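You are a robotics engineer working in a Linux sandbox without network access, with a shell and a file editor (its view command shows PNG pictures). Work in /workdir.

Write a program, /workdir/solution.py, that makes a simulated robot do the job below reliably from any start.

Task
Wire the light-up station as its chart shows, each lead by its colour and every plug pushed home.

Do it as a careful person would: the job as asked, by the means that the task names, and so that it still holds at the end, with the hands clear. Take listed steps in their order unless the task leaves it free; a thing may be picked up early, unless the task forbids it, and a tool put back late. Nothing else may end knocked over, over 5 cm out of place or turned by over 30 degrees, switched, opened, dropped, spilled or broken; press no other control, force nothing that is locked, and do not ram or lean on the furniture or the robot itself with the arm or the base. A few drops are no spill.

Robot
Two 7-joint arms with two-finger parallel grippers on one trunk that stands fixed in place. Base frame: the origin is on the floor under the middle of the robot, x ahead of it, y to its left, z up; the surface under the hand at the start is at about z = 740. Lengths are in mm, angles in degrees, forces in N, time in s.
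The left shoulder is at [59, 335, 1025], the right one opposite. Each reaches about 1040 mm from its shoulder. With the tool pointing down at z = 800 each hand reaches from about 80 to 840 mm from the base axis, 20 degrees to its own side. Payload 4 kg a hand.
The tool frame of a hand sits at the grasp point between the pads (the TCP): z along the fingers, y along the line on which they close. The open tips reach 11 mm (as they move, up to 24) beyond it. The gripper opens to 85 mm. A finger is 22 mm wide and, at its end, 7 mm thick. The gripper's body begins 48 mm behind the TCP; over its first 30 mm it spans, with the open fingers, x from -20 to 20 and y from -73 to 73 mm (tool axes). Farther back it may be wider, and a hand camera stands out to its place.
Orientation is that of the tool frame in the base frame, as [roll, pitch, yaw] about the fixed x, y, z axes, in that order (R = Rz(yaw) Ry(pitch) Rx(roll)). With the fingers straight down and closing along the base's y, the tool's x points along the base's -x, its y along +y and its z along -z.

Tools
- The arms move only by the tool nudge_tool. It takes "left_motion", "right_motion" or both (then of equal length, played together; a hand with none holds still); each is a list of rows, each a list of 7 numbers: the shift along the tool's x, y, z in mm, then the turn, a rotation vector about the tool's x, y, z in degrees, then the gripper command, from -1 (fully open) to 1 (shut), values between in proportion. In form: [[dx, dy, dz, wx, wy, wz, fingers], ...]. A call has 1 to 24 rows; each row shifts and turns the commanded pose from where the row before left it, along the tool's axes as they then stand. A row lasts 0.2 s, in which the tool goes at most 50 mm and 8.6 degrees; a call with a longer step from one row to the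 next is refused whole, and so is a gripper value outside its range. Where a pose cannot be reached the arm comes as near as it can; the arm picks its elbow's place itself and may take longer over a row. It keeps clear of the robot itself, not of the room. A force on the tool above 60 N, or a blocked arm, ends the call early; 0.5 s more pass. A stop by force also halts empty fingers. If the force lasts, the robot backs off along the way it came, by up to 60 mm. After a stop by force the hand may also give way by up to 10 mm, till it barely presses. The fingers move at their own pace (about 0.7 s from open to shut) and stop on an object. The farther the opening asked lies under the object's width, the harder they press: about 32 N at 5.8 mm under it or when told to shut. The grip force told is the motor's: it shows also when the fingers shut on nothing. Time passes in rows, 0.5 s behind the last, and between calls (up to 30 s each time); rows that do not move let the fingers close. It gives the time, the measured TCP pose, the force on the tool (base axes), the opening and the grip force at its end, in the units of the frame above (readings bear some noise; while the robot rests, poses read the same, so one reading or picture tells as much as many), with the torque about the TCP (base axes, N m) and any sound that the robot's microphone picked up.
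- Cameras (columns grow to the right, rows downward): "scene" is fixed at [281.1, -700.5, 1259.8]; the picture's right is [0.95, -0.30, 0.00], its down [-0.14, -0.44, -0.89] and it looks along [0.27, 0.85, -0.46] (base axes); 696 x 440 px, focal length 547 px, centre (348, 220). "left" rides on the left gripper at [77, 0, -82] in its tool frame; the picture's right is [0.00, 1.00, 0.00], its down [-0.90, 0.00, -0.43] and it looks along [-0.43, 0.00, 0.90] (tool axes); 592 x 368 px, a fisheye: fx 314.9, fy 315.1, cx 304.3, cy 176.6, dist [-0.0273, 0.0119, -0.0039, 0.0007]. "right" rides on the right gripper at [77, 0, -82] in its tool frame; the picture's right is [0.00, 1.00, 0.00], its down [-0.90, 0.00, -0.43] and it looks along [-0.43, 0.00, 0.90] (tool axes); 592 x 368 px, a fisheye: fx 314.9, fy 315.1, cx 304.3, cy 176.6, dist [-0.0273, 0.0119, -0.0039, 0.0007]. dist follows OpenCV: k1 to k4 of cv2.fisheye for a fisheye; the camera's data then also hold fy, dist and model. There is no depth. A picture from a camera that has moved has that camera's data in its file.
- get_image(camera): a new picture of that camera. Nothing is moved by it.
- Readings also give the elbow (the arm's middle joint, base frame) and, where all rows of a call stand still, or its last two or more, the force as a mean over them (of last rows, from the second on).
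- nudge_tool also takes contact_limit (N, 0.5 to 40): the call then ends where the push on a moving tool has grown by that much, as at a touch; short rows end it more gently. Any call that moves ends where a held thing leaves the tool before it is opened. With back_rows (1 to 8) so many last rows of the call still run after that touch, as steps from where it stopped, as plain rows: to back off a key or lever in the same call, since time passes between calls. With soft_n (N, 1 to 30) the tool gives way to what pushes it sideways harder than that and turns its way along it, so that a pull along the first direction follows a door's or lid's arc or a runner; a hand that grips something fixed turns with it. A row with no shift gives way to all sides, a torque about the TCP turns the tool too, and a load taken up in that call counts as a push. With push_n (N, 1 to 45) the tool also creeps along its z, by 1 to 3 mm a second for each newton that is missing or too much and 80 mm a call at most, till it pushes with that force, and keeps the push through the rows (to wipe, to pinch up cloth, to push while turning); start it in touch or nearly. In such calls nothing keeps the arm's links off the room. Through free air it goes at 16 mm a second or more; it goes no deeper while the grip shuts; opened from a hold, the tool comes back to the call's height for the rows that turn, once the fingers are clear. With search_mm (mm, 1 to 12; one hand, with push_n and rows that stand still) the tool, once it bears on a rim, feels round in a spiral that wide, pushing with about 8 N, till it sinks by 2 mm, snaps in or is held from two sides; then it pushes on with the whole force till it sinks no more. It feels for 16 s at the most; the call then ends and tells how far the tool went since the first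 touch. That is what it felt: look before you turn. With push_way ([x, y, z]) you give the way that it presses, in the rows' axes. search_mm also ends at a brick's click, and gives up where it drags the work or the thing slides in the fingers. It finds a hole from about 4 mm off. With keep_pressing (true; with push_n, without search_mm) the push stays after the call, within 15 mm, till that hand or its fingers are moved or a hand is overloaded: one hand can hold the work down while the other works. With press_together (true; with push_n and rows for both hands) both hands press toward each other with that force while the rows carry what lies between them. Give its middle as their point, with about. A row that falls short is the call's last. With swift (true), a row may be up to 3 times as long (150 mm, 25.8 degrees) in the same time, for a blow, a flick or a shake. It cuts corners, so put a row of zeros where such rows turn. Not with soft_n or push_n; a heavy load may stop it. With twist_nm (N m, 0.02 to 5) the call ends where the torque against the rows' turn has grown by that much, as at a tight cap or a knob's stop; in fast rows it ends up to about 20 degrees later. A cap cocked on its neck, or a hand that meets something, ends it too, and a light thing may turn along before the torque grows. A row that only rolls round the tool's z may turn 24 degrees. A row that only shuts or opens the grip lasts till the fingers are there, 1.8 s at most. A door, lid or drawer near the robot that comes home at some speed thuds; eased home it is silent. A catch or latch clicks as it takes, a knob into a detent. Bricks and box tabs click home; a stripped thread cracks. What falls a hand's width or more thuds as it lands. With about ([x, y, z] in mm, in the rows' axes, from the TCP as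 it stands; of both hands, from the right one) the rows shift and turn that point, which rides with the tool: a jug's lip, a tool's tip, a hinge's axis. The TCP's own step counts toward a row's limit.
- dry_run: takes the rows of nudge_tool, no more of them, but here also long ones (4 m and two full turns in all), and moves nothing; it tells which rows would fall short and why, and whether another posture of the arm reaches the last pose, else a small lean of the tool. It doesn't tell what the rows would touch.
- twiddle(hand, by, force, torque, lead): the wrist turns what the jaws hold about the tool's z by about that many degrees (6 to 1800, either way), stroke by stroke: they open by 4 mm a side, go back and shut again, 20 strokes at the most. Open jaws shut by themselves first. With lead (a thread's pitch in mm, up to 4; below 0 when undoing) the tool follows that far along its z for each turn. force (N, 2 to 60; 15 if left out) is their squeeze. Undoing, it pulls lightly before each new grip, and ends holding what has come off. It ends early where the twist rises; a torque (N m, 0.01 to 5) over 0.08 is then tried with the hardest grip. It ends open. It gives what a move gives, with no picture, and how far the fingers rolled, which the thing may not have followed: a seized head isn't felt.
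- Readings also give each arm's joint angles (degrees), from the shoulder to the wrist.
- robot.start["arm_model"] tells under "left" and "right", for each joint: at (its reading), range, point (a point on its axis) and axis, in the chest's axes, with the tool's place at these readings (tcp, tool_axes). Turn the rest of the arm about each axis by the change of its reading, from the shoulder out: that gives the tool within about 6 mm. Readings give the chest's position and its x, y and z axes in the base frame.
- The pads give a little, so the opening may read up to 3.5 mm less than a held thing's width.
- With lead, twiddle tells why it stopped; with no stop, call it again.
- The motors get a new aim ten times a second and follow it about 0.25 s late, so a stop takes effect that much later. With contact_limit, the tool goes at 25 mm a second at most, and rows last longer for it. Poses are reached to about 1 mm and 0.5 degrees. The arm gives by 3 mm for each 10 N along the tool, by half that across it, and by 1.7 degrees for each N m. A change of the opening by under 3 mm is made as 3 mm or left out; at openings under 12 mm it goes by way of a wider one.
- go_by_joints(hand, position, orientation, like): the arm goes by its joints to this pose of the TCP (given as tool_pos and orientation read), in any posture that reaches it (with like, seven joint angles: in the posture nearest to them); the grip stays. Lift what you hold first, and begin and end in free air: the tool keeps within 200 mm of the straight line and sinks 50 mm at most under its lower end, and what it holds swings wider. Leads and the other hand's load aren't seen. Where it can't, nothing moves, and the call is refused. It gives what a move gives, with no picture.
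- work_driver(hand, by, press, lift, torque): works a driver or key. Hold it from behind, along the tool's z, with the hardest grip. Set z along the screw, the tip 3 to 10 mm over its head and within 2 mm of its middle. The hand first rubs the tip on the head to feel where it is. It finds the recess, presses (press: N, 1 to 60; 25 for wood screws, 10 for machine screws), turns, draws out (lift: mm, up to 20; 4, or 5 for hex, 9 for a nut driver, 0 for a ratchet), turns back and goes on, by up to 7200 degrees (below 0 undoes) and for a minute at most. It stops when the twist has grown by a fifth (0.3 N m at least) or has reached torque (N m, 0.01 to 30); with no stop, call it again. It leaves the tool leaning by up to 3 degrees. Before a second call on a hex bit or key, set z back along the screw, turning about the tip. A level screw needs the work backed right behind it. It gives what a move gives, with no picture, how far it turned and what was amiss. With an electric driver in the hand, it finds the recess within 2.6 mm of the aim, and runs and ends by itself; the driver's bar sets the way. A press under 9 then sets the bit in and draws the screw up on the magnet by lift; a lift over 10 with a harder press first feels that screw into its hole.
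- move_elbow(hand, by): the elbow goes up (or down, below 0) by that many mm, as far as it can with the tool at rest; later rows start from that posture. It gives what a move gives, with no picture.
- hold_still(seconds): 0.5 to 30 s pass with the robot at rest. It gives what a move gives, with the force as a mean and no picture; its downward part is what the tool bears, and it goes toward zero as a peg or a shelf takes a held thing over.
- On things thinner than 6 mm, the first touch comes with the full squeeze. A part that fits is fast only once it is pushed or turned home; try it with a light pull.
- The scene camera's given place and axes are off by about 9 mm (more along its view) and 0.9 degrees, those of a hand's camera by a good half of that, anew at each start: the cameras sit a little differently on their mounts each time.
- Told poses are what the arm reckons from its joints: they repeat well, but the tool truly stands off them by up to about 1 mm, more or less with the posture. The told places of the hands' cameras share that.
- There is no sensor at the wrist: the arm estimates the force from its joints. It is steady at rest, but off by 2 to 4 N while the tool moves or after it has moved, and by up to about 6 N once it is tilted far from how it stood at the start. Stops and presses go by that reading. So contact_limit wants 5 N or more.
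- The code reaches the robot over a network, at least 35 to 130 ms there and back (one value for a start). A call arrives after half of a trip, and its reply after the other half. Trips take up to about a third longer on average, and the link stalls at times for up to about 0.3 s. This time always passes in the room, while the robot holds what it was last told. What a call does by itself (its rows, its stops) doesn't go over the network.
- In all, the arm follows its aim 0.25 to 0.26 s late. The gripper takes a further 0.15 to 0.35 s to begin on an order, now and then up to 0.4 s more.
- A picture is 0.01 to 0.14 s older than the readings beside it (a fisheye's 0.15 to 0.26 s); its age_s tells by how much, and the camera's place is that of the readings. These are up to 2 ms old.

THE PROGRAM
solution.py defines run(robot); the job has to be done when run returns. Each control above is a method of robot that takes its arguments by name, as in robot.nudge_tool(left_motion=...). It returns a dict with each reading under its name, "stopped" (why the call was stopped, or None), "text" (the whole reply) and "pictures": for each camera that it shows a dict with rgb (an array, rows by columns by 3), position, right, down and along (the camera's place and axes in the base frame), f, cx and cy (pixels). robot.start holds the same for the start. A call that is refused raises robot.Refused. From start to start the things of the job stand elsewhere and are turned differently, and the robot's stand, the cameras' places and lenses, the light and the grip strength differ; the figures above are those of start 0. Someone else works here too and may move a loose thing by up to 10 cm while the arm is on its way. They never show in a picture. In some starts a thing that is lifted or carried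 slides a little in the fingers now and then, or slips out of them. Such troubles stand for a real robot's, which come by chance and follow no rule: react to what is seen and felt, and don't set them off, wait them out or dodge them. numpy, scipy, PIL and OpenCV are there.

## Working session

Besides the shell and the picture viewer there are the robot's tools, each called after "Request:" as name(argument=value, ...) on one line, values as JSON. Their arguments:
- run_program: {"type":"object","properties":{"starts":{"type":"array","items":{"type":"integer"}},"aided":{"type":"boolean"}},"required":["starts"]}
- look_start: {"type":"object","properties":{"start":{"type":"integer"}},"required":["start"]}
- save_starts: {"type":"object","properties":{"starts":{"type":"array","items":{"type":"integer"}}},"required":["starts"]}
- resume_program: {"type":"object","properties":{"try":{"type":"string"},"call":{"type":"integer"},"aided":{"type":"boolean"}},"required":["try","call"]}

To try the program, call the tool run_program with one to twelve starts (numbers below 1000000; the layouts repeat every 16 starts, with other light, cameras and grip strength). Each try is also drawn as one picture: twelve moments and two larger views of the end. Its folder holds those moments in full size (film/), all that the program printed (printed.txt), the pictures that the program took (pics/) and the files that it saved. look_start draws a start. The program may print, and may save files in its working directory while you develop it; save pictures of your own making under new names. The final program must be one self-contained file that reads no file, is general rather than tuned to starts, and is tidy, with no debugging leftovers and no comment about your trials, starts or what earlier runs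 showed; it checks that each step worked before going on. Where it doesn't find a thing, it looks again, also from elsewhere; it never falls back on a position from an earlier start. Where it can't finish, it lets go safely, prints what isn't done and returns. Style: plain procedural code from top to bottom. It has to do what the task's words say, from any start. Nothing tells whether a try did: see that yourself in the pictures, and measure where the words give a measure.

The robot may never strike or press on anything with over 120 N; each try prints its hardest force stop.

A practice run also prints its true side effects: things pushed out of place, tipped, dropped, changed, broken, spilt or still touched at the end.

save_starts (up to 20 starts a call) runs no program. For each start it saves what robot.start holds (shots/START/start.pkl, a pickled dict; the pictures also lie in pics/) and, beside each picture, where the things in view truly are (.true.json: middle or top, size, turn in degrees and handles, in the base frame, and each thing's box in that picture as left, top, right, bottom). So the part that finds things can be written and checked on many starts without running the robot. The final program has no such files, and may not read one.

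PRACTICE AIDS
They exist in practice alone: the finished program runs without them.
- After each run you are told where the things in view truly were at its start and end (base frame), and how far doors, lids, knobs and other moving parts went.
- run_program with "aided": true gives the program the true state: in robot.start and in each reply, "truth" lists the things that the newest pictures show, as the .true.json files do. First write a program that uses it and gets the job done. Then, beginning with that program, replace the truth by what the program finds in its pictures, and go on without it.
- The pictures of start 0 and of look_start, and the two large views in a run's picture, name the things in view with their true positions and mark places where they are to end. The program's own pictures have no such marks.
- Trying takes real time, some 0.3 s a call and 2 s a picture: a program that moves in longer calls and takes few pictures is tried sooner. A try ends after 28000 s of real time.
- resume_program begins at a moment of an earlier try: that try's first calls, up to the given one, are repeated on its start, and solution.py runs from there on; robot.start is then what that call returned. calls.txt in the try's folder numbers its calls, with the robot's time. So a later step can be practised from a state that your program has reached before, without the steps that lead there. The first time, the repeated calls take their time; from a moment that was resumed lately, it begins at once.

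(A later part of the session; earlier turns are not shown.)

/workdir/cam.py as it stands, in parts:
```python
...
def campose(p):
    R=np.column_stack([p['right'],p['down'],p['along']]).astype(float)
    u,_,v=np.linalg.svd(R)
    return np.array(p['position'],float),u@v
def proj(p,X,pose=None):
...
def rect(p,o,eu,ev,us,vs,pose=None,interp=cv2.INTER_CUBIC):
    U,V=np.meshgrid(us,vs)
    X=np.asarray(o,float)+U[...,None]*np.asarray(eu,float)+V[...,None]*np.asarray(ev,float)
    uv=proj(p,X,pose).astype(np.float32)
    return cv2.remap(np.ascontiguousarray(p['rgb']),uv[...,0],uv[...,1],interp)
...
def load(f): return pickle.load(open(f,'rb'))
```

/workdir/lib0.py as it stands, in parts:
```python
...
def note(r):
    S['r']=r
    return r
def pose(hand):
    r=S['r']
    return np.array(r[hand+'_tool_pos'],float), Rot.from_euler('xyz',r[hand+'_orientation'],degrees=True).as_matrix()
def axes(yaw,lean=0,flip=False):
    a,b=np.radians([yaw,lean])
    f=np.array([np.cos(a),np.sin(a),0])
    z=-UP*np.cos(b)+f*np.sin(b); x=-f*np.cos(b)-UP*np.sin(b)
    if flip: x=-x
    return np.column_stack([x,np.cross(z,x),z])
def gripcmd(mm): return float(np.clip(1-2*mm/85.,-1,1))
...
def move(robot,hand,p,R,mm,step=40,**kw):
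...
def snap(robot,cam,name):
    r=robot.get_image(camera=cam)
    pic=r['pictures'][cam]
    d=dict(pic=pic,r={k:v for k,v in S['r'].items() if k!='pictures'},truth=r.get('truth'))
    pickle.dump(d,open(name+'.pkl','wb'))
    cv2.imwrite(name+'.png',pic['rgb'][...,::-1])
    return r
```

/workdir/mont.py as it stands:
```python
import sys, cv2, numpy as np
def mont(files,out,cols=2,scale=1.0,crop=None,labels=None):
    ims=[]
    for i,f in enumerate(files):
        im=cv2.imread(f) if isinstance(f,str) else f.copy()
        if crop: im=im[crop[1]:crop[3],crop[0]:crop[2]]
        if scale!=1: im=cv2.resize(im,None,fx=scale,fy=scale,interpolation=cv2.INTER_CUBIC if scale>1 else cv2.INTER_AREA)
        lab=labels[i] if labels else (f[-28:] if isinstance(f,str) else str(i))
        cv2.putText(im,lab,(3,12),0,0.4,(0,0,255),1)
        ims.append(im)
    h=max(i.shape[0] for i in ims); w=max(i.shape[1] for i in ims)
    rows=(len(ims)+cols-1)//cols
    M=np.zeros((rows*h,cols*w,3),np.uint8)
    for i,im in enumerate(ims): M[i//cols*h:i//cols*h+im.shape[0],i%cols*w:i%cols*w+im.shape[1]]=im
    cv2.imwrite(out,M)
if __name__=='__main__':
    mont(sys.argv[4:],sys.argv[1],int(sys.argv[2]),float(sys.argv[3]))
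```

View /workdir/v/a.png

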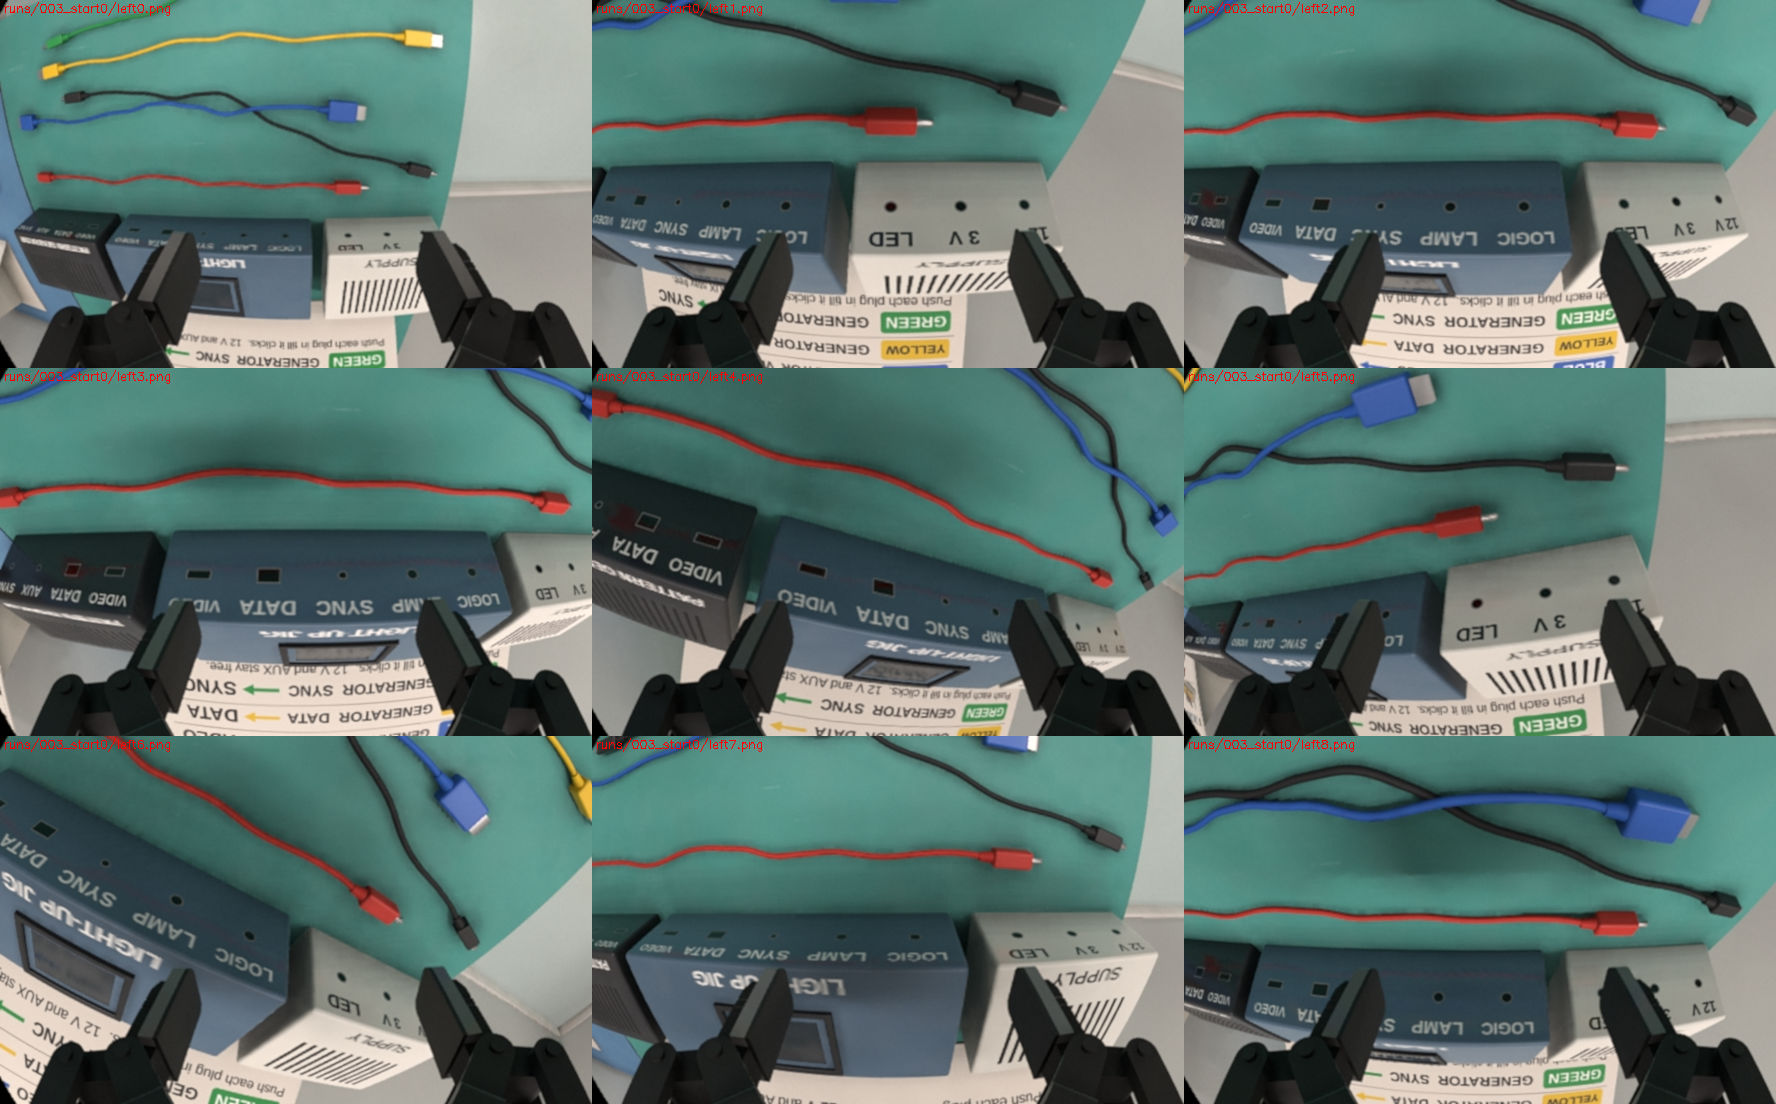

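View /workdir/v/b.png

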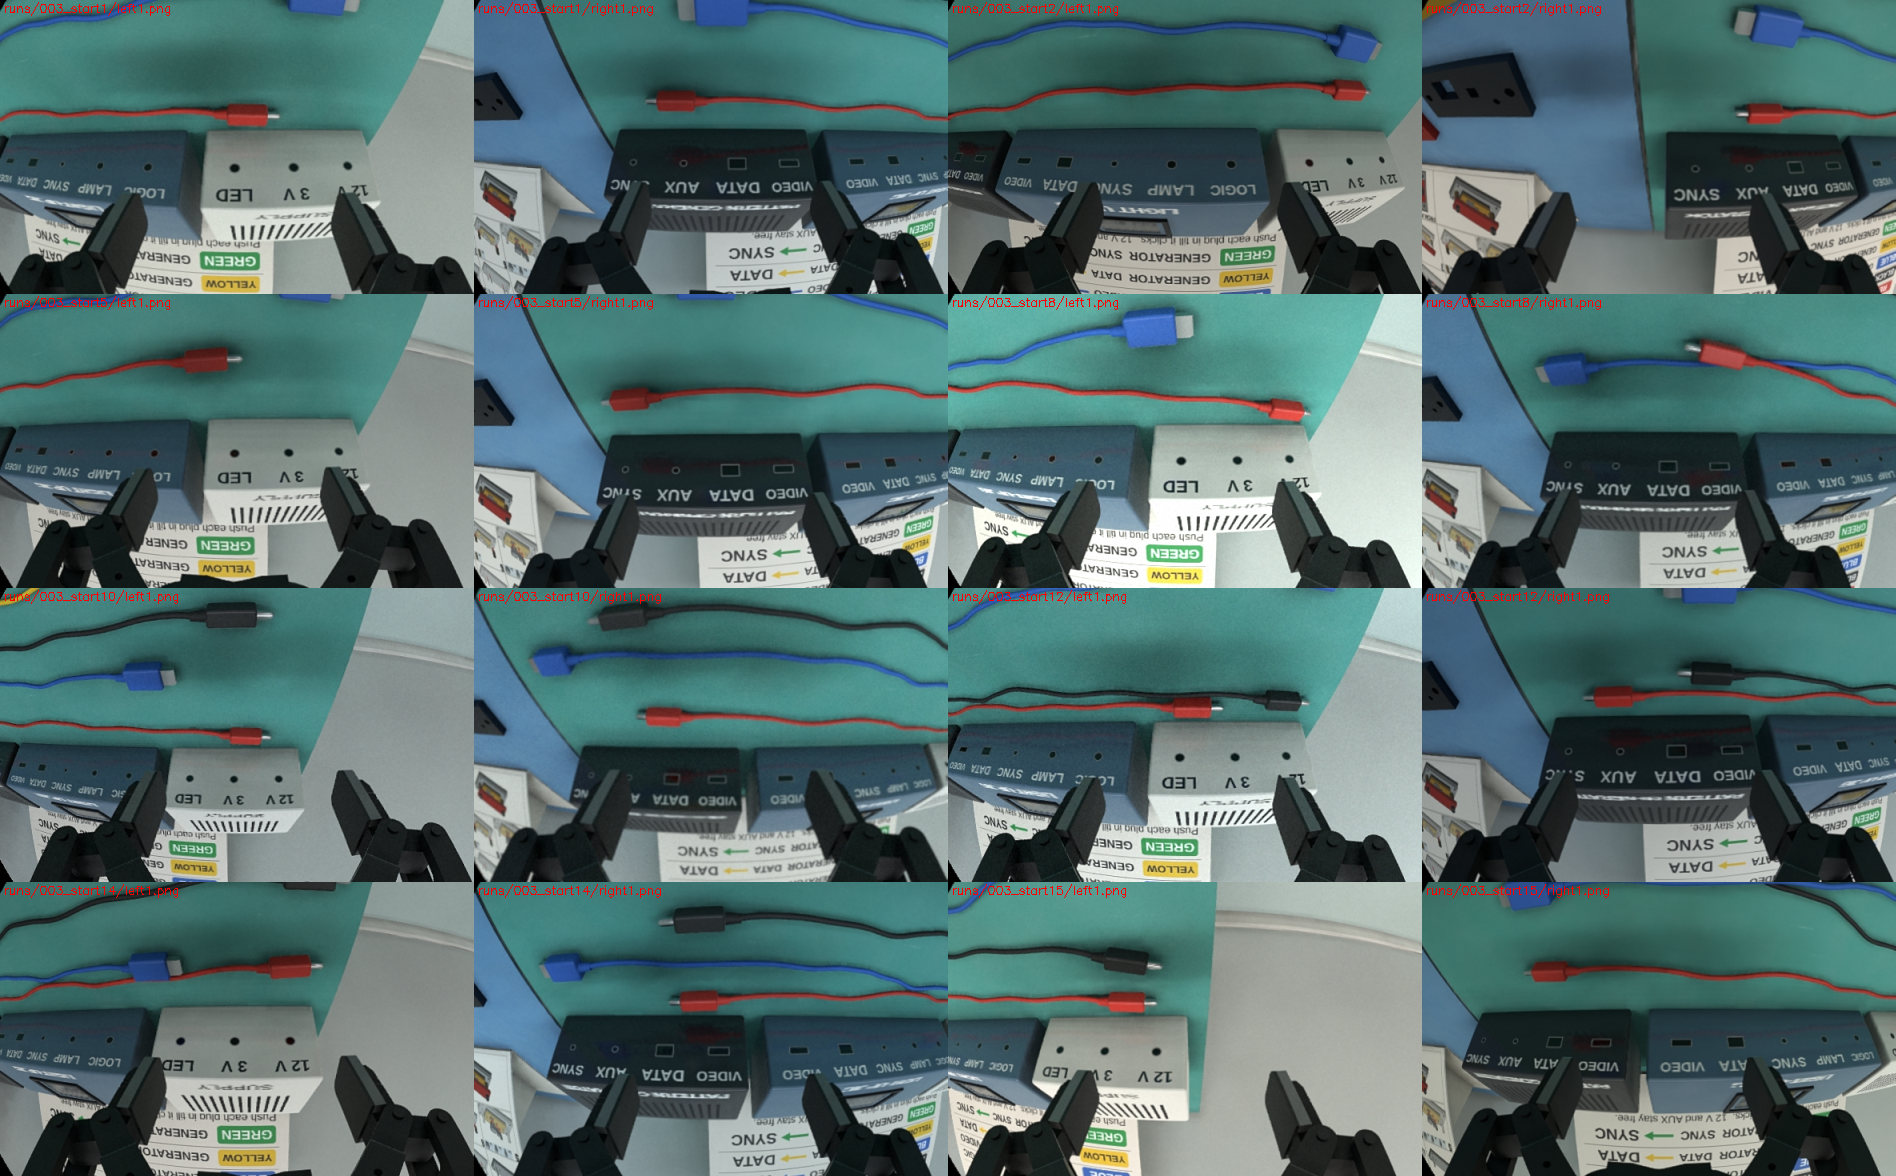

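```bash
cd /workdir; cat > ba0.py <<'E'
from cam import *
from scipy.optimize import least_squares
import sys,glob
np.set_printoptions(precision=2,suppress=True,linewidth=200)
SOCK=[('s',5.8,0,257),('s',5.8,0,216),('s',5.8,0,175),('j',5.8,0,113),('j',5.8,0,69),('j',3.8,0,25),('j',12.3,9,-19),('j',14.3,5.3,-63),('g',14.3,5.3,-128),('g',12.3,9,-170),('g',3.8,0,-212),('g',3.8,0,-254)]
RES=0.25
def templ(box,w,h,blur=0.4):
    a=np.arange(-int((w/2+3)/RES),int((w/2+3)/RES)+1)*RES; b=np.arange(-int(((h or w)/2+3)/RES),int(((h or w)/2+3)/RES)+1)*RES
    U,V=np.meshgrid(a,b)
    d=np.maximum(abs(U)-w/2,abs(V)-h/2) if h else np.hypot(U,V)-w/2
    hole=np.clip(.5-d/RES,0,1); rim=np.clip(.5-(d-.7)/RES,0,1)-hole
    k={'s':(-1,0),'j':(-1,.8),'g':(-.25,1)}[box]
    return cv2.GaussianBlur((k[0]*hole+k[1]*rim).astype(np.float32),(0,0),blur/RES)
def peak(m):
    _,v,_,(x,y)=cv2.minMaxLoc(m)
    if not(0<x<m.shape[1]-1 and 0<y<m.shape[0]-1): return 0,x,y
    f=lambda a,b,c:0.5*(a-c)/(a-2*b+c-1e-12)
    return v,x+f(*m[y,x-1:x+2]),y+f(*m[y-1:y+2,x])
def find(p,pose,X,s,rng):
    T=templ(*s[:3]); n=int(rng/RES)
    us=(np.arange(T.shape[1]+2*n)-(T.shape[1]+2*n-1)/2)*RES; vs=(np.arange(T.shape[0]+2*n)-(T.shape[0]+2*n-1)/2)*RES
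    uv=proj(p,X,pose)
    if not(15<uv[0]<577 and 15<uv[1]<350): return None
    im=rect(p,X,[0,-1,0],[0,0,-1],us,vs,pose).astype(np.float32)
    g=im[...,1:].mean(-1)
    v,x,y=peak(cv2.matchTemplate(g,T,cv2.TM_CCOEFF_NORMED))
    P=X+np.array([0,-(x-n)*RES,-(y-n)*RES])
    return v,proj(p,P,pose)
def toolpose(d,h):
    r=d['r']; return np.array(r[h+'_tool_pos']),Rot.from_euler('xyz',r[h+'_orientation'],degrees=True).as_matrix()
CAM0=np.array([77,0,-82.]); CR0=np.array([[0,1,0],[-.903,0,-.4297],[-.4297,0,.903]]).T
def getpose(d,h,m,mode):
    if mode=='cam': t,R=campose(d['pic'])
    else:
        a,A=toolpose(d,h); t=a+A@CAM0; R=A@CR0
    return t+R@m[:3],R@Rot.from_rotvec(np.radians(m[3:])).as_matrix()
OFF={0:(0,0),1:(0,0),2:(0,100),5:(0,0),8:(0,0),10:(50,-50),12:(0,0),14:(0,-50),15:(0,-100)}
def solve(st,mode,verbose=False):
    D={h:[load(f'runs/003_start{st}/{h}{k}.pkl') for k in range(1,9)] for h in('left','right')}
    X=np.array([[655+OFF[st][0],s[3]+OFF[st][1],776] for s in SOCK],float); M={h:np.zeros(6) for h in D}
    for rng in (12,4,2):
        obs=[]
        for h in D:
            for k,d in enumerate(D[h]):
                ps=getpose(d,h,M[h],mode)
                for i,s in enumerate(SOCK):
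                    dd=X[i]-ps[0]
                    if dd[0]/np.linalg.norm(dd)<0.55: continue
                    o=find(d['pic'],ps,X[i],s,rng)
                    if o and o[0]>0.7: obs.append((h,k,i,o[1],o[0]))
        def res(v,split=False):
            XX=v[:36].reshape(12,3); MM={'left':v[36:42],'right':v[42:48]}
            P={(h,k):getpose(d,h,MM[h],mode) for h in D for k,d in enumerate(D[h])}
            e=np.array([proj(D[h][k]['pic'],XX[i],P[h,k])-uv for h,k,i,uv,_ in obs])
            if split: return e
            return np.r_[e.ravel(),v[36:]*np.array([.05]*3+[.5]*3+[.05]*3+[.5]*3),(XX-X).ravel()*.01]
        v=least_squares(res,np.r_[X.ravel(),M['left'],M['right']],loss='soft_l1',f_scale=.5).x
        X=v[:36].reshape(12,3); M={'left':v[36:42],'right':v[42:48]}
    e=res(v,True)
    print(st,mode,len(obs),'rms',np.sqrt((e**2).mean(0)),'med',np.median(abs(e),0),M)
    print((X-[*OFF[st],0]).T)
    if verbose:
        for h in D:
            for k in range(8):
                print(h,k,[ (o[2],*np.round(ee,1).tolist()) for o,ee in zip(obs,e) if o[:2]==(h,k)])
    return X,M
if __name__=='__main__':
  for st in OFF:
    for mode in('cam','tool'): solve(st,mode,st==0)
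E
python3 ba0.py
```

```text
0 cam 93 rms [0.2  0.21] med [0.14 0.14] {'left': array([-2.3 ,  1.08,  3.28, -0.41,  0.4 ,  0.25]), 'right': array([-6.18,  1.11, 11.94, -0.14,  0.6 ,  0.4 ])}
[[ 659.24  659.36  659.6   659.79  659.92  659.86  659.83  659.82  659.91  659.97  660.    659.96]
 [ 258.77  216.78  174.81  109.82   65.77   21.7   -22.29  -66.34 -130.35 -172.42 -214.49 -256.44]
 [ 776.37  776.34  776.27  776.09  776.03  776.02  776.05  776.07  776.05  775.93  775.88  775.91]]
left 0 [(0, 0.0, 0.0), (1, -0.0, 0.1), (2, -0.0, 0.2), (3, 0.1, 0.1), (4, 0.1, 0.1), (5, 0.0, 0.1), (6, -0.1, 0.2)]
left 1 [(0, -0.0, -0.0), (1, -0.0, -0.0), (2, -0.1, 0.0), (3, -0.1, -0.2), (4, -0.1, -0.2), (5, -0.1, -0.1), (6, -0.1, -0.2), (7, -0.1, -0.3), (8, -0.2, -0.1)]
left 2 [(1, -0.0, 0.1), (2, -0.1, 0.1), (3, -0.2, 0.1), (4, -0.0, 0.0), (5, 0.3, 0.0), (6, 0.5, -0.0), (7, 0.3, -0.0), (8, 0.4, -0.1), (9, 0.4, -0.2)]
left 3 [(4, -0.3, 0.0), (5, -0.3, 0.1), (6, -0.2, -0.0), (7, -0.3, -0.1), (8, -0.3, -0.0), (9, -0.3, -0.2)]
left 4 [(0, 0.0, -0.2), (1, 0.0, -0.1), (2, 0.2, 0.0), (3, 0.2, 0.1), (5, 0.2, 0.1)]
left 5 [(2, 0.0, -0.2), (3, -0.1, -0.2), (4, -0.1, -0.1), (5, -0.2, -0.1), (6, -0.3, -0.1)]
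left 6 []
left 7 [(0, -0.1, 0.3), (3, 0.1, 0.2), (4, 0.2, 0.2), (6, 0.3, 0.2), (7, 0.2, 0.3), (8, 0.2, 0.2), (9, 0.3, 0.0)]
right 0 [(5, -0.2, -0.0), (6, -0.1, -0.3), (7, -0.0, -0.1), (8, 0.0, -0.4), (9, -0.1, -0.3), (10, 0.1, -0.2), (11, 0.0, -0.3)]
right 1 [(3, 0.3, 0.2), (4, 0.3, 0.2), (5, 0.3, 0.1), (6, 0.4, 0.2), (7, 0.4, 0.4), (8, 0.1, 0.1), (9, 0.0, 0.3), (10, -0.1, 0.1), (11, -0.2, 0.0)]
right 2 [(2, 0.2, 0.2), (3, 0.2, 0.1), (4, 0.2, 0.1), (5, 0.2, 0.0), (6, 0.2, 0.2), (7, 0.0, 0.3), (8, 0.1, -0.1), (9, -0.1, 0.0), (10, -0.1, -0.0)]
right 3 [(2, -0.1, -0.4), (3, -0.3, -0.5), (4, -0.3, -0.5), (5, -0.3, -0.5), (6, -0.1, -0.6), (7, -0.3, -0.5)]
right 4 [(8, 0.1, 0.3), (9, 0.2, 0.3), (10, -0.0, 0.2), (11, 0.0, 0.4)]
right 5 [(6, -0.4, 0.3), (7, -0.4, 0.2), (8, -0.2, 0.2), (9, -0.1, 0.0)]
right 6 []
right 7 [(3, -0.1, -0.0), (4, -0.1, 0.0), (7, 0.1, -0.1), (8, 0.0, -0.0), (10, 0.1, -0.2), (11, 0.1, -0.1)]
0 tool 92 rms [0.15 0.19] med [0.09 0.11] {'left': array([-1.14,  0.15,  4.12, -0.47,  0.2 ,  0.18]), 'right': array([-4.94,  1.41, 12.52, -0.15,  0.44,  0.31])}
[[ 660.14  659.98  659.73  659.77  659.81  659.74  659.79  659.85  659.84  659.93  659.73  659.49]
 [ 259.77  217.58  175.5   110.46   66.4    22.32  -21.68  -65.74 -129.77 -171.87 -213.99 -255.91]
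 [ 775.52  775.61  775.83  775.8   775.82  775.77  775.8   775.78  775.83  775.68  775.73  775.87]]
left 0 [(0, 0.1, -0.1), (1, 0.1, -0.1), (2, 0.0, 0.1), (3, 0.1, 0.1), (4, 0.0, 0.1), (5, -0.0, 0.1), (6, -0.1, 0.2)]
left 1 [(0, 0.1, 0.0), (1, 0.2, -0.0), (2, 0.3, 0.1), (3, 0.2, -0.0), (4, 0.1, 0.0), (5, 0.0, 0.0), (6, 0.1, -0.0), (7, 0.2, -0.1), (8, 0.0, 0.1)]
left 2 [(1, -0.2, -0.0), (2, 0.0, -0.0), (3, -0.0, 0.1), (4, 0.0, 0.1), (5, 0.1, 0.1), (6, 0.1, 0.2), (7, 0.0, 0.2), (8, 0.1, 0.2), (9, 0.2, 0.0)]
left 3 [(4, -0.1, -0.2), (5, -0.1, -0.3), (6, -0.0, -0.3), (7, -0.0, -0.3), (8, 0.0, -0.2), (9, 0.1, -0.3)]
left 4 [(0, -0.1, 0.1), (1, -0.1, 0.1), (2, -0.1, 0.1), (3, -0.1, 0.2), (5, 0.1, 0.1)]
left 5 [(2, -0.2, -0.1), (3, -0.1, -0.0), (4, -0.1, 0.0), (5, -0.1, -0.0), (6, -0.1, 0.0)]
left 6 []
left 7 [(0, -0.1, -0.1), (3, -0.1, -0.0), (4, -0.2, 0.0), (6, -0.2, -0.1), (7, -0.1, -0.1), (8, -0.1, -0.2)]
right 0 [(5, 0.0, 0.4), (6, -0.0, 0.3), (7, -0.0, 0.4), (8, 0.0, 0.2), (9, -0.0, 0.3), (10, 0.1, 0.3), (11, 0.0, 0.1)]
right 1 [(3, 0.3, -0.0), (4, 0.3, -0.1), (5, 0.2, -0.2), (6, 0.3, -0.2), (7, 0.3, -0.0), (8, 0.3, -0.4), (9, 0.3, -0.2), (10, 0.1, -0.4), (11, -0.1, -0.4)]
right 2 [(2, -0.2, 0.1), (3, -0.1, 0.2), (4, -0.1, 0.2), (5, -0.1, 0.1), (6, -0.2, 0.3), (7, -0.2, 0.4), (8, -0.1, 0.1), (9, -0.2, 0.2), (10, -0.3, 0.1)]
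right 3 [(2, 0.1, -0.3), (3, 0.0, -0.4), (4, 0.1, -0.3), (5, -0.0, -0.3), (6, 0.2, -0.4), (7, 0.1, -0.2)]
right 4 [(8, -0.2, 0.1), (9, -0.1, 0.0), (10, -0.2, -0.1), (11, -0.1, 0.0)]
right 5 [(6, -0.2, 0.0), (7, -0.3, 0.1), (8, -0.3, 0.1), (9, -0.2, 0.0)]
right 6 []
right 7 [(3, -0.1, -0.2), (4, -0.1, -0.1), (7, 0.2, -0.2), (8, 0.2, 0.0), (10, 0.2, 0.0), (11, 0.1, 0.1)]
1 cam 94 rms [0.22 0.24] med [0.14 0.13] {'left': array([ 3.59, -0.97, 12.39, -0.09, -0.5 ,  0.32]), 'right': array([-5.8 ,  0.82, -6.23, -0.22, -0.55, -0.05])}
[[ 659.52  659.35  659.6   659.26  659.27  659.15  659.17  659.18  659.14  659.02  659.    658.82]
 [ 258.74  216.8   174.75  109.75   65.78   21.82  -22.14  -66.06 -130.01 -171.95 -213.94 -255.84]
 [ 774.81  774.92  774.94  775.13  775.14  775.15  775.14  775.22  775.16  775.21  775.2   775.19]]
1 tool 94 rms [0.17 0.14] med [0.09 0.08] {'left': array([ 3.61, -1.16, 13.76,  0.22, -0.36,  0.27]), 'right': array([-6.08, -0.69, -5.93, -0.36, -0.39, -0.17])}
[[ 659.15  659.    659.04  659.09  659.29  659.21  659.25  659.58  659.76  659.62  659.76  659.7 ]
 [ 259.44  217.5   175.5   110.59   66.61   22.6   -21.35  -65.37 -129.45 -171.43 -213.58 -255.56]
 [ 774.27  774.31  774.32  774.29  774.2   774.19  774.24  774.07  773.95  774.07  773.94  773.99]]
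2 cam 94 rms [0.19 0.18] med [0.12 0.12] {'left': array([-1.28,  2.25,  5.76, -0.23,  0.61, -0.05]), 'right': array([ 1.74, -4.72,  5.69, -0.38,  0.1 , -0.34])}
[[ 659.15  659.5   659.49  659.62  659.83  659.81  659.98  660.04  660.09  660.12  660.17  660.28]
 [ 258.42  216.67  174.66  109.76   65.71   21.73  -22.21  -66.19 -130.15 -172.18 -214.22 -256.28]
 [ 775.09  774.89  774.95  774.73  774.66  774.66  774.59  774.53  774.47  774.46  774.35  774.26]]
2 tool 94 rms [0.23 0.2 ] med [0.15 0.14] {'left': array([-0.76,  2.69,  5.6 , -0.3 ,  0.49, -0.04]), 'right': array([ 1.59, -1.99,  5.61, -0.17,  0.06, -0.38])}
[[ 659.86  659.89  660.02  659.68  659.63  659.53  659.66  659.74  659.79  659.84  659.72  659.7 ]
 [ 258.35  216.47  174.5   109.32   65.38   21.42  -22.44  -66.42 -130.34 -172.32 -214.28 -256.2 ]
 [ 775.97  775.85  775.7   775.82  775.86  775.92  775.87  775.84  775.8   775.8   775.83  775.84]]
5 cam 99 rms [0.23 0.15] med [0.16 0.09] {'left': array([ 2.93,  6.03, -4.33,  0.1 ,  0.09,  0.67]), 'right': array([-1.77, -7.74, -1.27,  0.09,  0.16,  0.49])}
[[ 659.52  659.61  659.8   660.01  660.14  660.25  660.29  660.42  660.6   660.67  660.77  661.01]
 [ 258.73  216.86  174.92  110.     65.98   22.03  -21.98  -66.12 -130.24 -172.32 -214.46 -256.61]
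 [ 776.09  775.93  775.76  775.55  775.41  775.27  775.2   775.08  775.    774.89  774.87  774.77]]
5 tool 99 rms [0.17 0.18] med [0.09 0.09] {'left': array([ 3.72,  6.1 , -4.56, -0.05, -0.08,  0.59]), 'right': array([-1.49, -6.33, -1.61,  0.04, -0.01,  0.43])}
[[ 659.66  659.55  659.56  659.56  659.58  659.6   659.61  659.74  659.8   659.79  659.84  659.83]
 [ 258.94  216.92  174.92  109.97   65.96   22.02  -21.95  -65.99 -130.06 -172.05 -214.12 -256.11]
 [ 776.45  776.51  776.53  776.58  776.55  776.51  776.5   776.43  776.45  776.44  776.47  776.5 ]]
8 cam 99 rms [0.22 0.26] med [0.15 0.11] {'left': array([ 3.11,  1.17,  4.08,  0.37, -0.11,  0.12]), 'right': array([ 4.17, -8.02, -9.85, -0.11,  0.46, -0.3 ])}
[[ 659.13  659.35  659.55  659.61  659.79  659.7   659.83  659.95  660.01  660.22  660.09  660.32]
 [ 259.06  217.12  175.12  110.19   66.24   22.25  -21.68  -65.7  -129.68 -171.81 -213.79 -255.78]
 [ 774.96  774.8   774.71  774.73  774.66  774.69  774.58  774.57  774.49  774.33  774.45  774.43]]
8 tool 99 rms [0.18 0.25] med [0.12 0.1 ] {'left': array([ 4.22,  1.56,  3.82,  0.23, -0.3 ,  0.12]), 'right': array([  4.73,  -6.18, -10.53,  -0.18,   0.31,  -0.26])}
[[ 659.31  659.31  659.48  659.38  659.6   659.47  659.5   659.52  659.45  659.6   659.29  659.06]
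 [ 259.27  217.35  175.38  110.45   66.49   22.49  -21.44  -65.44 -129.36 -171.43 -213.33 -255.13]
 [ 776.44  776.45  776.37  776.49  776.39  776.47  776.42  776.47  776.49  776.38  776.48  776.67]]
10 cam 107 rms [0.15 0.19] med [0.07 0.13] {'left': array([-2.46,  3.46, -2.63,  0.73,  0.11,  0.07]), 'right': array([-0.39,  3.03,  3.9 ,  0.12, -0.05, -0.03])}
[[ 659.32  659.24  659.21  659.33  659.28  659.3   659.49  659.51  659.59  659.43  657.18  660.95]
 [ 259.62  217.58  175.59  110.63   66.66   22.66  -21.29  -65.33 -129.26 -171.14 -210.5  -255.62]
 [ 775.15  775.2   775.3   775.32  775.43  775.47  775.45  775.54  775.57  775.8   776.87  775.22]]
10 tool 108 rms [0.17 0.24] med [0.09 0.16] {'left': array([-3.03,  2.83, -1.14,  0.7 ,  0.17,  0.06]), 'right': array([-0.27,  2.81,  4.55,  0.19,  0.01, -0.04])}
[[ 659.38  659.5   659.54  659.77  659.76  659.87  660.02  660.04  660.39  660.34  657.46  661.99]
 [ 259.36  217.48  175.55  110.68   66.7    22.69  -21.25  -65.26 -129.21 -171.17 -209.94 -255.85]
 [ 774.84  774.79  774.81  774.72  774.76  774.71  774.69  774.7   774.57  774.71  775.99  774.13]]
12 cam 98 rms [0.17 0.25] med [0.12 0.11] {'left': array([ 3.22, -0.25, -0.97,  0.09, -0.16,  0.07]), 'right': array([ 1.81,  3.88,  2.95,  0.4 , -0.21,  0.71])}
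[[ 659.84  659.58  659.4   659.21  658.99  658.89  658.74  658.65  658.44  658.2   658.02  657.64]
 [ 258.93  216.81  174.72  109.62   65.55   21.55  -22.44  -66.46 -130.37 -172.24 -214.05 -255.77]
 [ 776.02  776.12  776.24  776.37  776.45  776.52  776.52  776.63  776.77  776.96  777.07  777.39]]
12 tool 98 rms [0.18 0.27] med [0.13 0.17] {'left': array([ 2.91,  0.12, -0.04,  0.22, -0.01,  0.02]), 'right': array([ 1.18,  3.01,  3.23,  0.16, -0.06,  0.64])}
[[ 658.92  659.05  658.95  659.18  659.08  658.93  658.85  658.85  658.91  658.83  658.78  658.36]
 [ 258.83  216.93  174.95  109.99   65.93   21.91  -22.05  -66.05 -130.03 -171.98 -213.86 -255.67]
 [ 776.44  776.31  776.29  776.1   776.08  776.15  776.15  776.13  776.13  776.21  776.19  776.5 ]]
14 cam 97 rms [0.19 0.2 ] med [0.12 0.11] {'left': array([-1.22,  7.38, -1.43,  0.02, -0.59,  0.48]), 'right': array([-3.06, -2.84, -3.81, -0.16,  0.43,  0.07])}
[[ 659.21  659.37  659.45  659.37  659.4   659.51  659.56  659.81  659.82  659.94  659.92  660.05]
 [ 260.04  217.97  175.94  110.85   66.82   22.78  -21.25  -65.34 -129.38 -171.58 -213.6  -255.74]
 [ 777.36  777.24  777.22  777.25  777.22  777.13  777.08  776.98  777.06  777.01  777.1   777.03]]
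14 tool 97 rms [0.16 0.12] med [0.09 0.07] {'left': array([-1.33,  5.63, -0.09, -0.2 , -0.71,  0.4 ]), 'right': array([-2.53, -3.58, -2.44, -0.35,  0.38,  0.01])}
[[ 659.22  659.45  659.49  659.61  659.61  659.59  659.59  659.69  659.67  659.7   659.62  659.6 ]
 [ 259.5   217.49  175.49  110.48   66.43   22.41  -21.58  -65.57 -129.54 -171.62 -213.53 -255.47]
 [ 776.33  776.21  776.21  776.17  776.16  776.15  776.13  776.09  776.18  776.1   776.17  776.17]]
15 cam 100 rms [0.25 0.18] med [0.18 0.13] {'left': array([ 6.81, -0.13, -1.24, -0.11, -0.07,  0.11]), 'right': array([ 2.36,  5.62, -7.64,  0.1 , -0.27,  0.02])}
[[ 659.47  659.5   659.47  659.5   659.52  659.42  659.62  659.56  659.75  660.05  660.4   660.29]
 [ 260.12  218.08  175.96  110.94   66.86   22.82  -21.16  -64.96 -128.98 -171.05 -213.2  -255.06]
 [ 776.44  776.45  776.5   776.49  776.57  776.62  776.55  776.64  776.7   776.64  776.54  776.67]]
15 tool 100 rms [0.17 0.18] med [0.11 0.12] {'left': array([ 6.45, -1.29, -0.43, -0.43, -0.17,  0.16]), 'right': array([ 2.92,  5.2 , -7.43, -0.16, -0.37,  0.11])}
[[ 659.78  659.69  659.62  659.5   659.49  659.31  659.4   659.3   659.18  659.12  659.34  659.63]
 [ 259.48  217.42  175.37  110.33   66.31   22.33  -21.63  -65.48 -129.33 -171.19 -213.17 -255.26]
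 [ 776.39  776.5   776.57  776.68  776.75  776.87  776.83  776.93  777.1   777.2   777.15  776.98]]
```

```bash
cd /workdir; python3 - <<'E'
from ba0 import *
from mont import mont
M={'left': np.array([-1.14,  0.15,  4.12, -0.47,  0.2 ,  0.18]), 'right': np.array([-4.94,  1.41, 12.52, -0.15,  0.44,  0.31])}
ims=[];labs=[]
for f,h,c,yaw,hh in [('002_start0/ye0','right',(469,-168),-89,12),('002_start0/bl0','right',(469,-168),-89,12),('002_start0/bl0','right',(527,-235),-94,11),('002_start0/ye1','left',(537,166),86,11),('002_start0/ye0','right',(435,-157),-85,11),('002_start0/bl0','right',(435,-157),-85,11),('002_start0/ye0','right',(505,-134),-91,12),('003_start0/left1','left',(619,176),88,12),('003_start0/left7','left',(619,176),88,12)]:
  d=load(f'runs/{f}.pkl'); ps=getpose(d,h,M[h],'tool')
  a=np.radians(yaw); u=np.array([np.cos(a),np.sin(a),0]); v=np.array([np.sin(a),-np.cos(a),0])
  for z in (740+hh,740+hh/2):
    im=rect(d['pic'],[*c,z],u,v,np.arange(-40,35,.1),np.arange(-15,15,.1),ps)[...,::-1].copy()
    for x in range(-40,35,5):
        cv2.line(im,((x+40)*10,280),((x+40)*10,300),(255,255,255),1); cv2.putText(im,str(x),((x+40)*10+2,296),0,.35,(255,255,255))
    for y in range(-15,15,5):
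        cv2.line(im,(0,(y+15)*10),(20,(y+15)*10),(255,255,255),1)
    ims.append(im);labs.append(f+' z=%.1f'%z)
mont(ims[:10],'v/a.png',2,labels=labs[:10]);mont(ims[10:],'v/b.png',2,labels=labs[10:])
E
```

```text
(no output)
```

View /workdir/v/a.png

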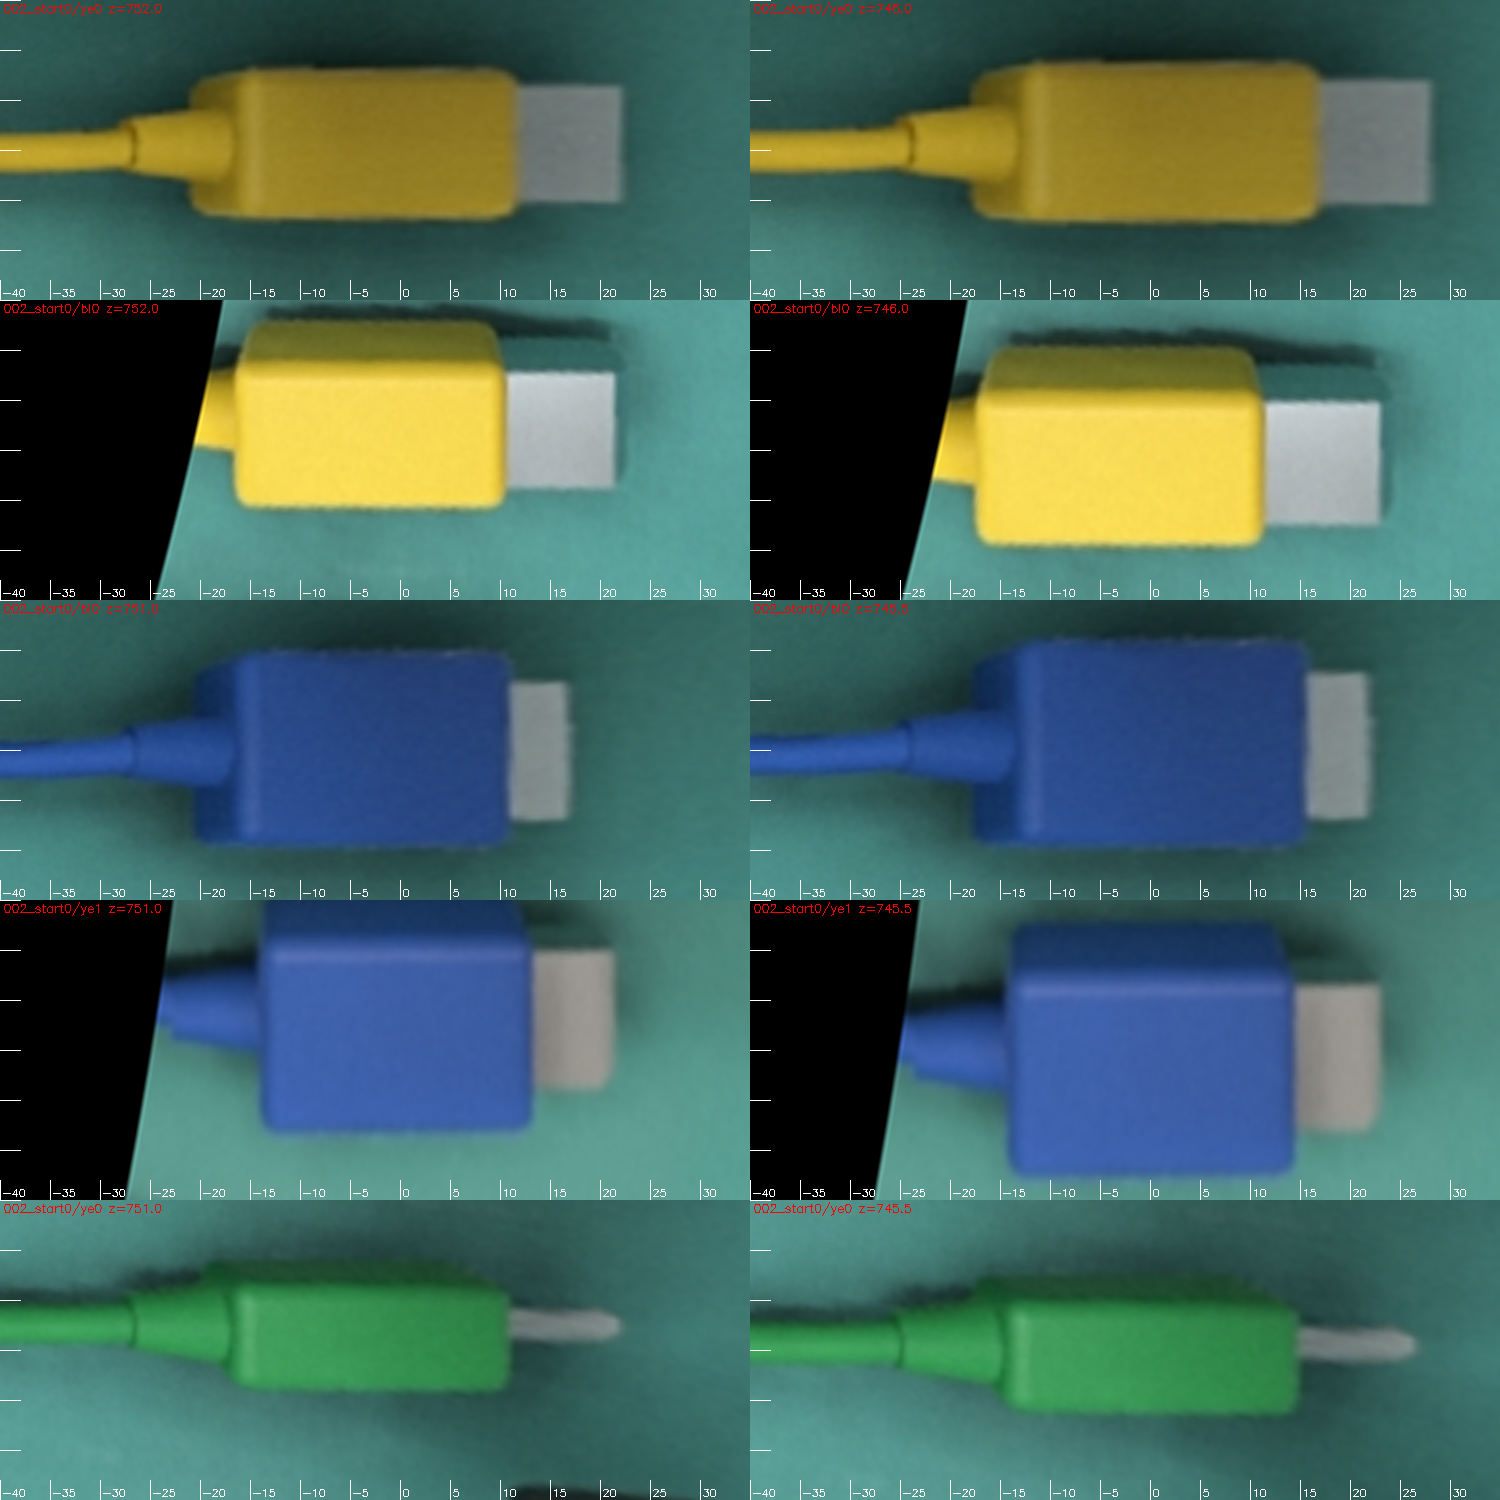

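View /workdir/v/b.png

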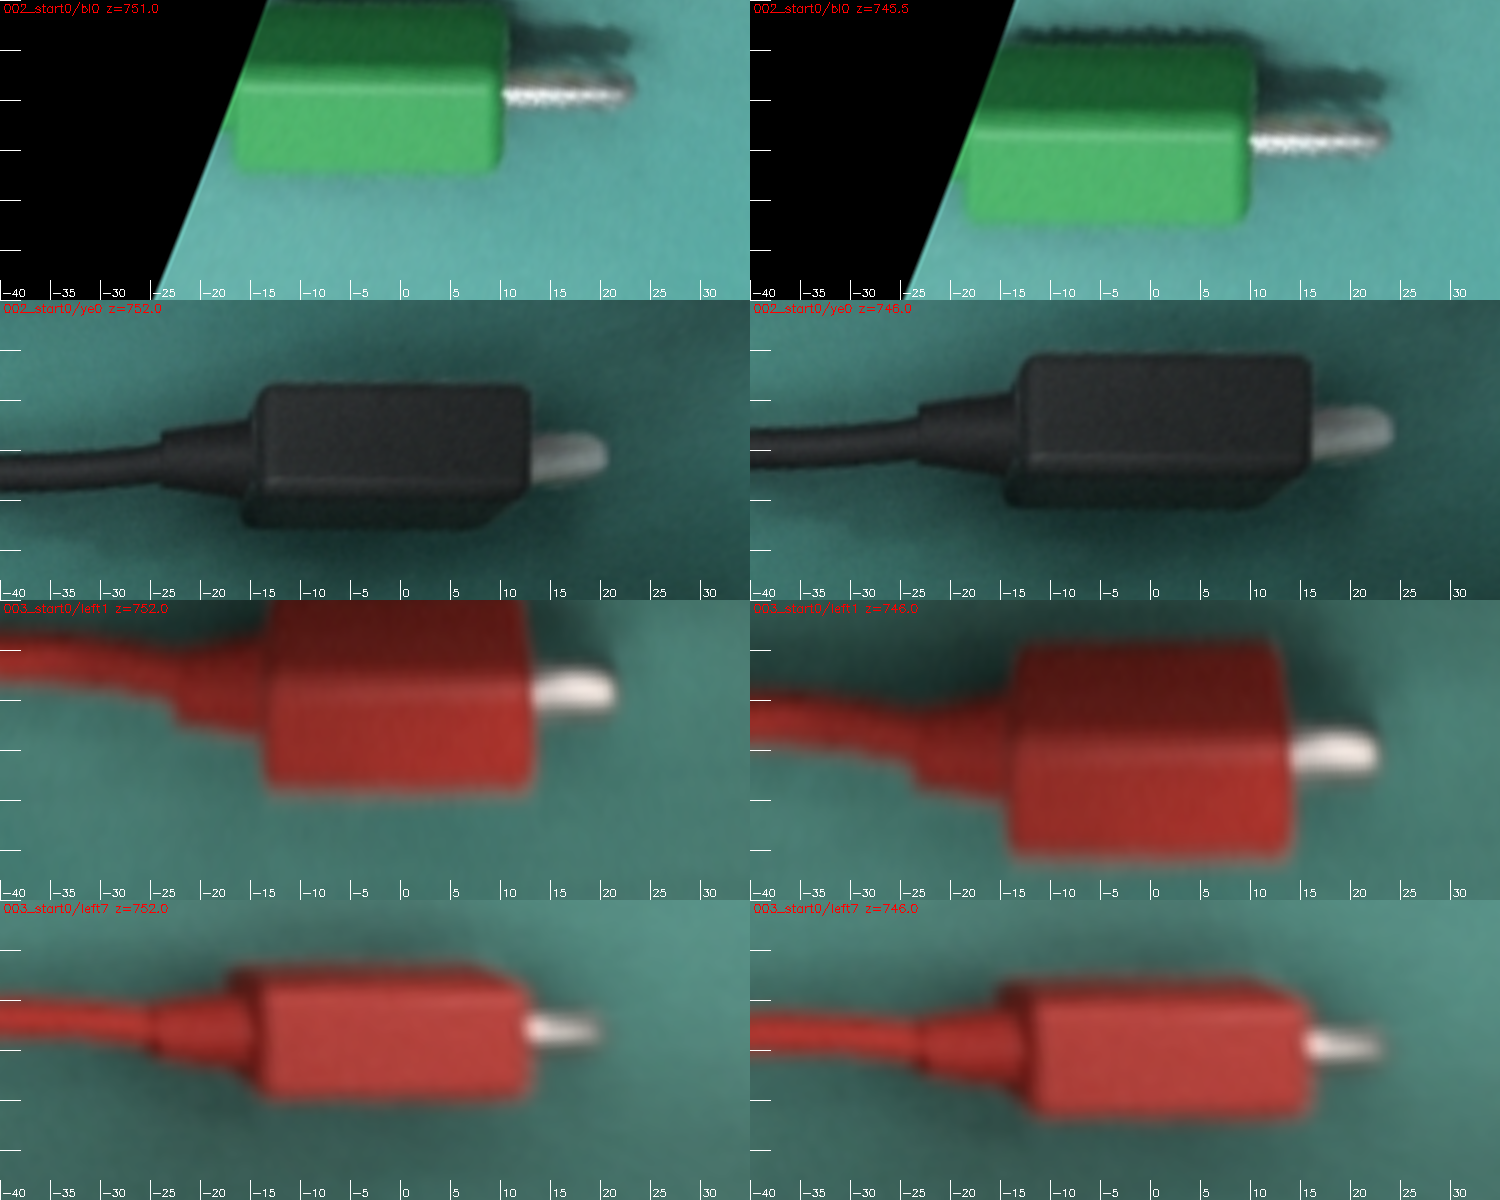

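```bash
cd /workdir; cat lib0.py > solution.py; cat >> solution.py <<'E'
import io, contextlib
PL={'red':(12,12,10),'black':(12,12,10),'blue':(20,11,10),'yellow':(15,12,14),'green':(11,11,15)}
def brief(r,hand):
    extra=[l for l in r['text'].splitlines() if not l.startswith(('left_','right_','chest','time_s','left joints','right joints'))]
    print('  ',r['time_s'],r[hand+'_tool_pos'],r[hand+'_orientation'],'F',r[hand+'_wrist_force'],'T',r[hand+'_wrist_torque'],r[hand+'_opening'],r[hand+'_finger_force'],extra)
def mv(robot,hand,*a,**k):
    with contextlib.redirect_stdout(io.StringIO()): r=move(robot,hand,*a,**k)
    if r['stopped']: print('STOP',r['stopped'])
    return r
def plug(robot,hand,col,sy,k):
    s=1 if hand=='left' else -1
    T=[t for t in robot.get_image(camera='scene')['truth'] if t['name']==col+' plug']
    t=max(T,key=lambda t:t['centre'][1]*s); print(t)
    w,h,L=PL[col]; yaw=t['yaw']+90; yaw=(yaw+180)%360-180
    u=np.array([np.cos(np.radians(yaw)),np.sin(np.radians(yaw)),0])
    front=np.array(t['centre'])+u*((36+L)/2-L)
    g=front-u*16; g[2]=765.5
    mv(robot,hand,g+[0,0,90],axes(yaw),w+14)
    mv(robot,hand,g+[0,0,25],axes(yaw),w+14)
    snap(robot,hand,f'{k}a')
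    brief(mv(robot,hand,g,axes(yaw),w+14,contact_limit=8),hand)
    brief(note(robot.nudge_tool(**{hand+'_motion':[[0,0,0,0,0,0,1]]})),hand)
    snap(robot,hand,f'{k}b')
    z0=pose(hand)[0][2]-740-h/2
    mv(robot,hand,g+[0,0,60],axes(yaw),0)
    P=np.array([660-L-16,sy,776+z0])
    mv(robot,hand,P+[-40,0,30],axes(0),0,step=25)
    mv(robot,hand,P+[-8,0,0],axes(0),0)
    brief(mv(robot,hand,P+[-8,0,0],axes(0),0),hand)
    snap(robot,hand,f'{k}c'); snap(robot,'scene',f'{k}d')
    for i in range(14):
        r=note(robot.nudge_tool(**{hand+'_motion':[[-2 if i else -6,0,0,0,0,0,1],[0,0,0,0,0,0,1],[0,0,0,0,0,0,1]]}))
        brief(r,hand)
        if r[hand+'_wrist_force'][0]<-38: break
    snap(robot,hand,f'{k}e')
    brief(note(robot.nudge_tool(**{hand+'_motion':[[0,0,0,0,0,0,gripcmd(w+10)]]})),hand)
    p,R=pose(hand)
    mv(robot,hand,p+[0,0,60],R,w+10)
    snap(robot,hand,f'{k}f')
    mv(robot,hand,[420,330*s,950],axes(45*s),w+10)
def run(robot):
    note(robot.start)
    for hand,s in (('left',1),('right',-1)):
        mv(robot,hand,[420,330*s,950],axes(45*s),85)
    k=0
    for hand,col,sy in [('left','blue',-66),('right','blue',-130),('left','black',217),('right','black',110),('left','yellow',-22),('right','yellow',-172),('left','green',22),('right','green',-256)]:
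        plug(robot,hand,col,sy,k); k+=1
        snap(robot,'scene',f'{k}z')
E
```

```text
(no output)
```

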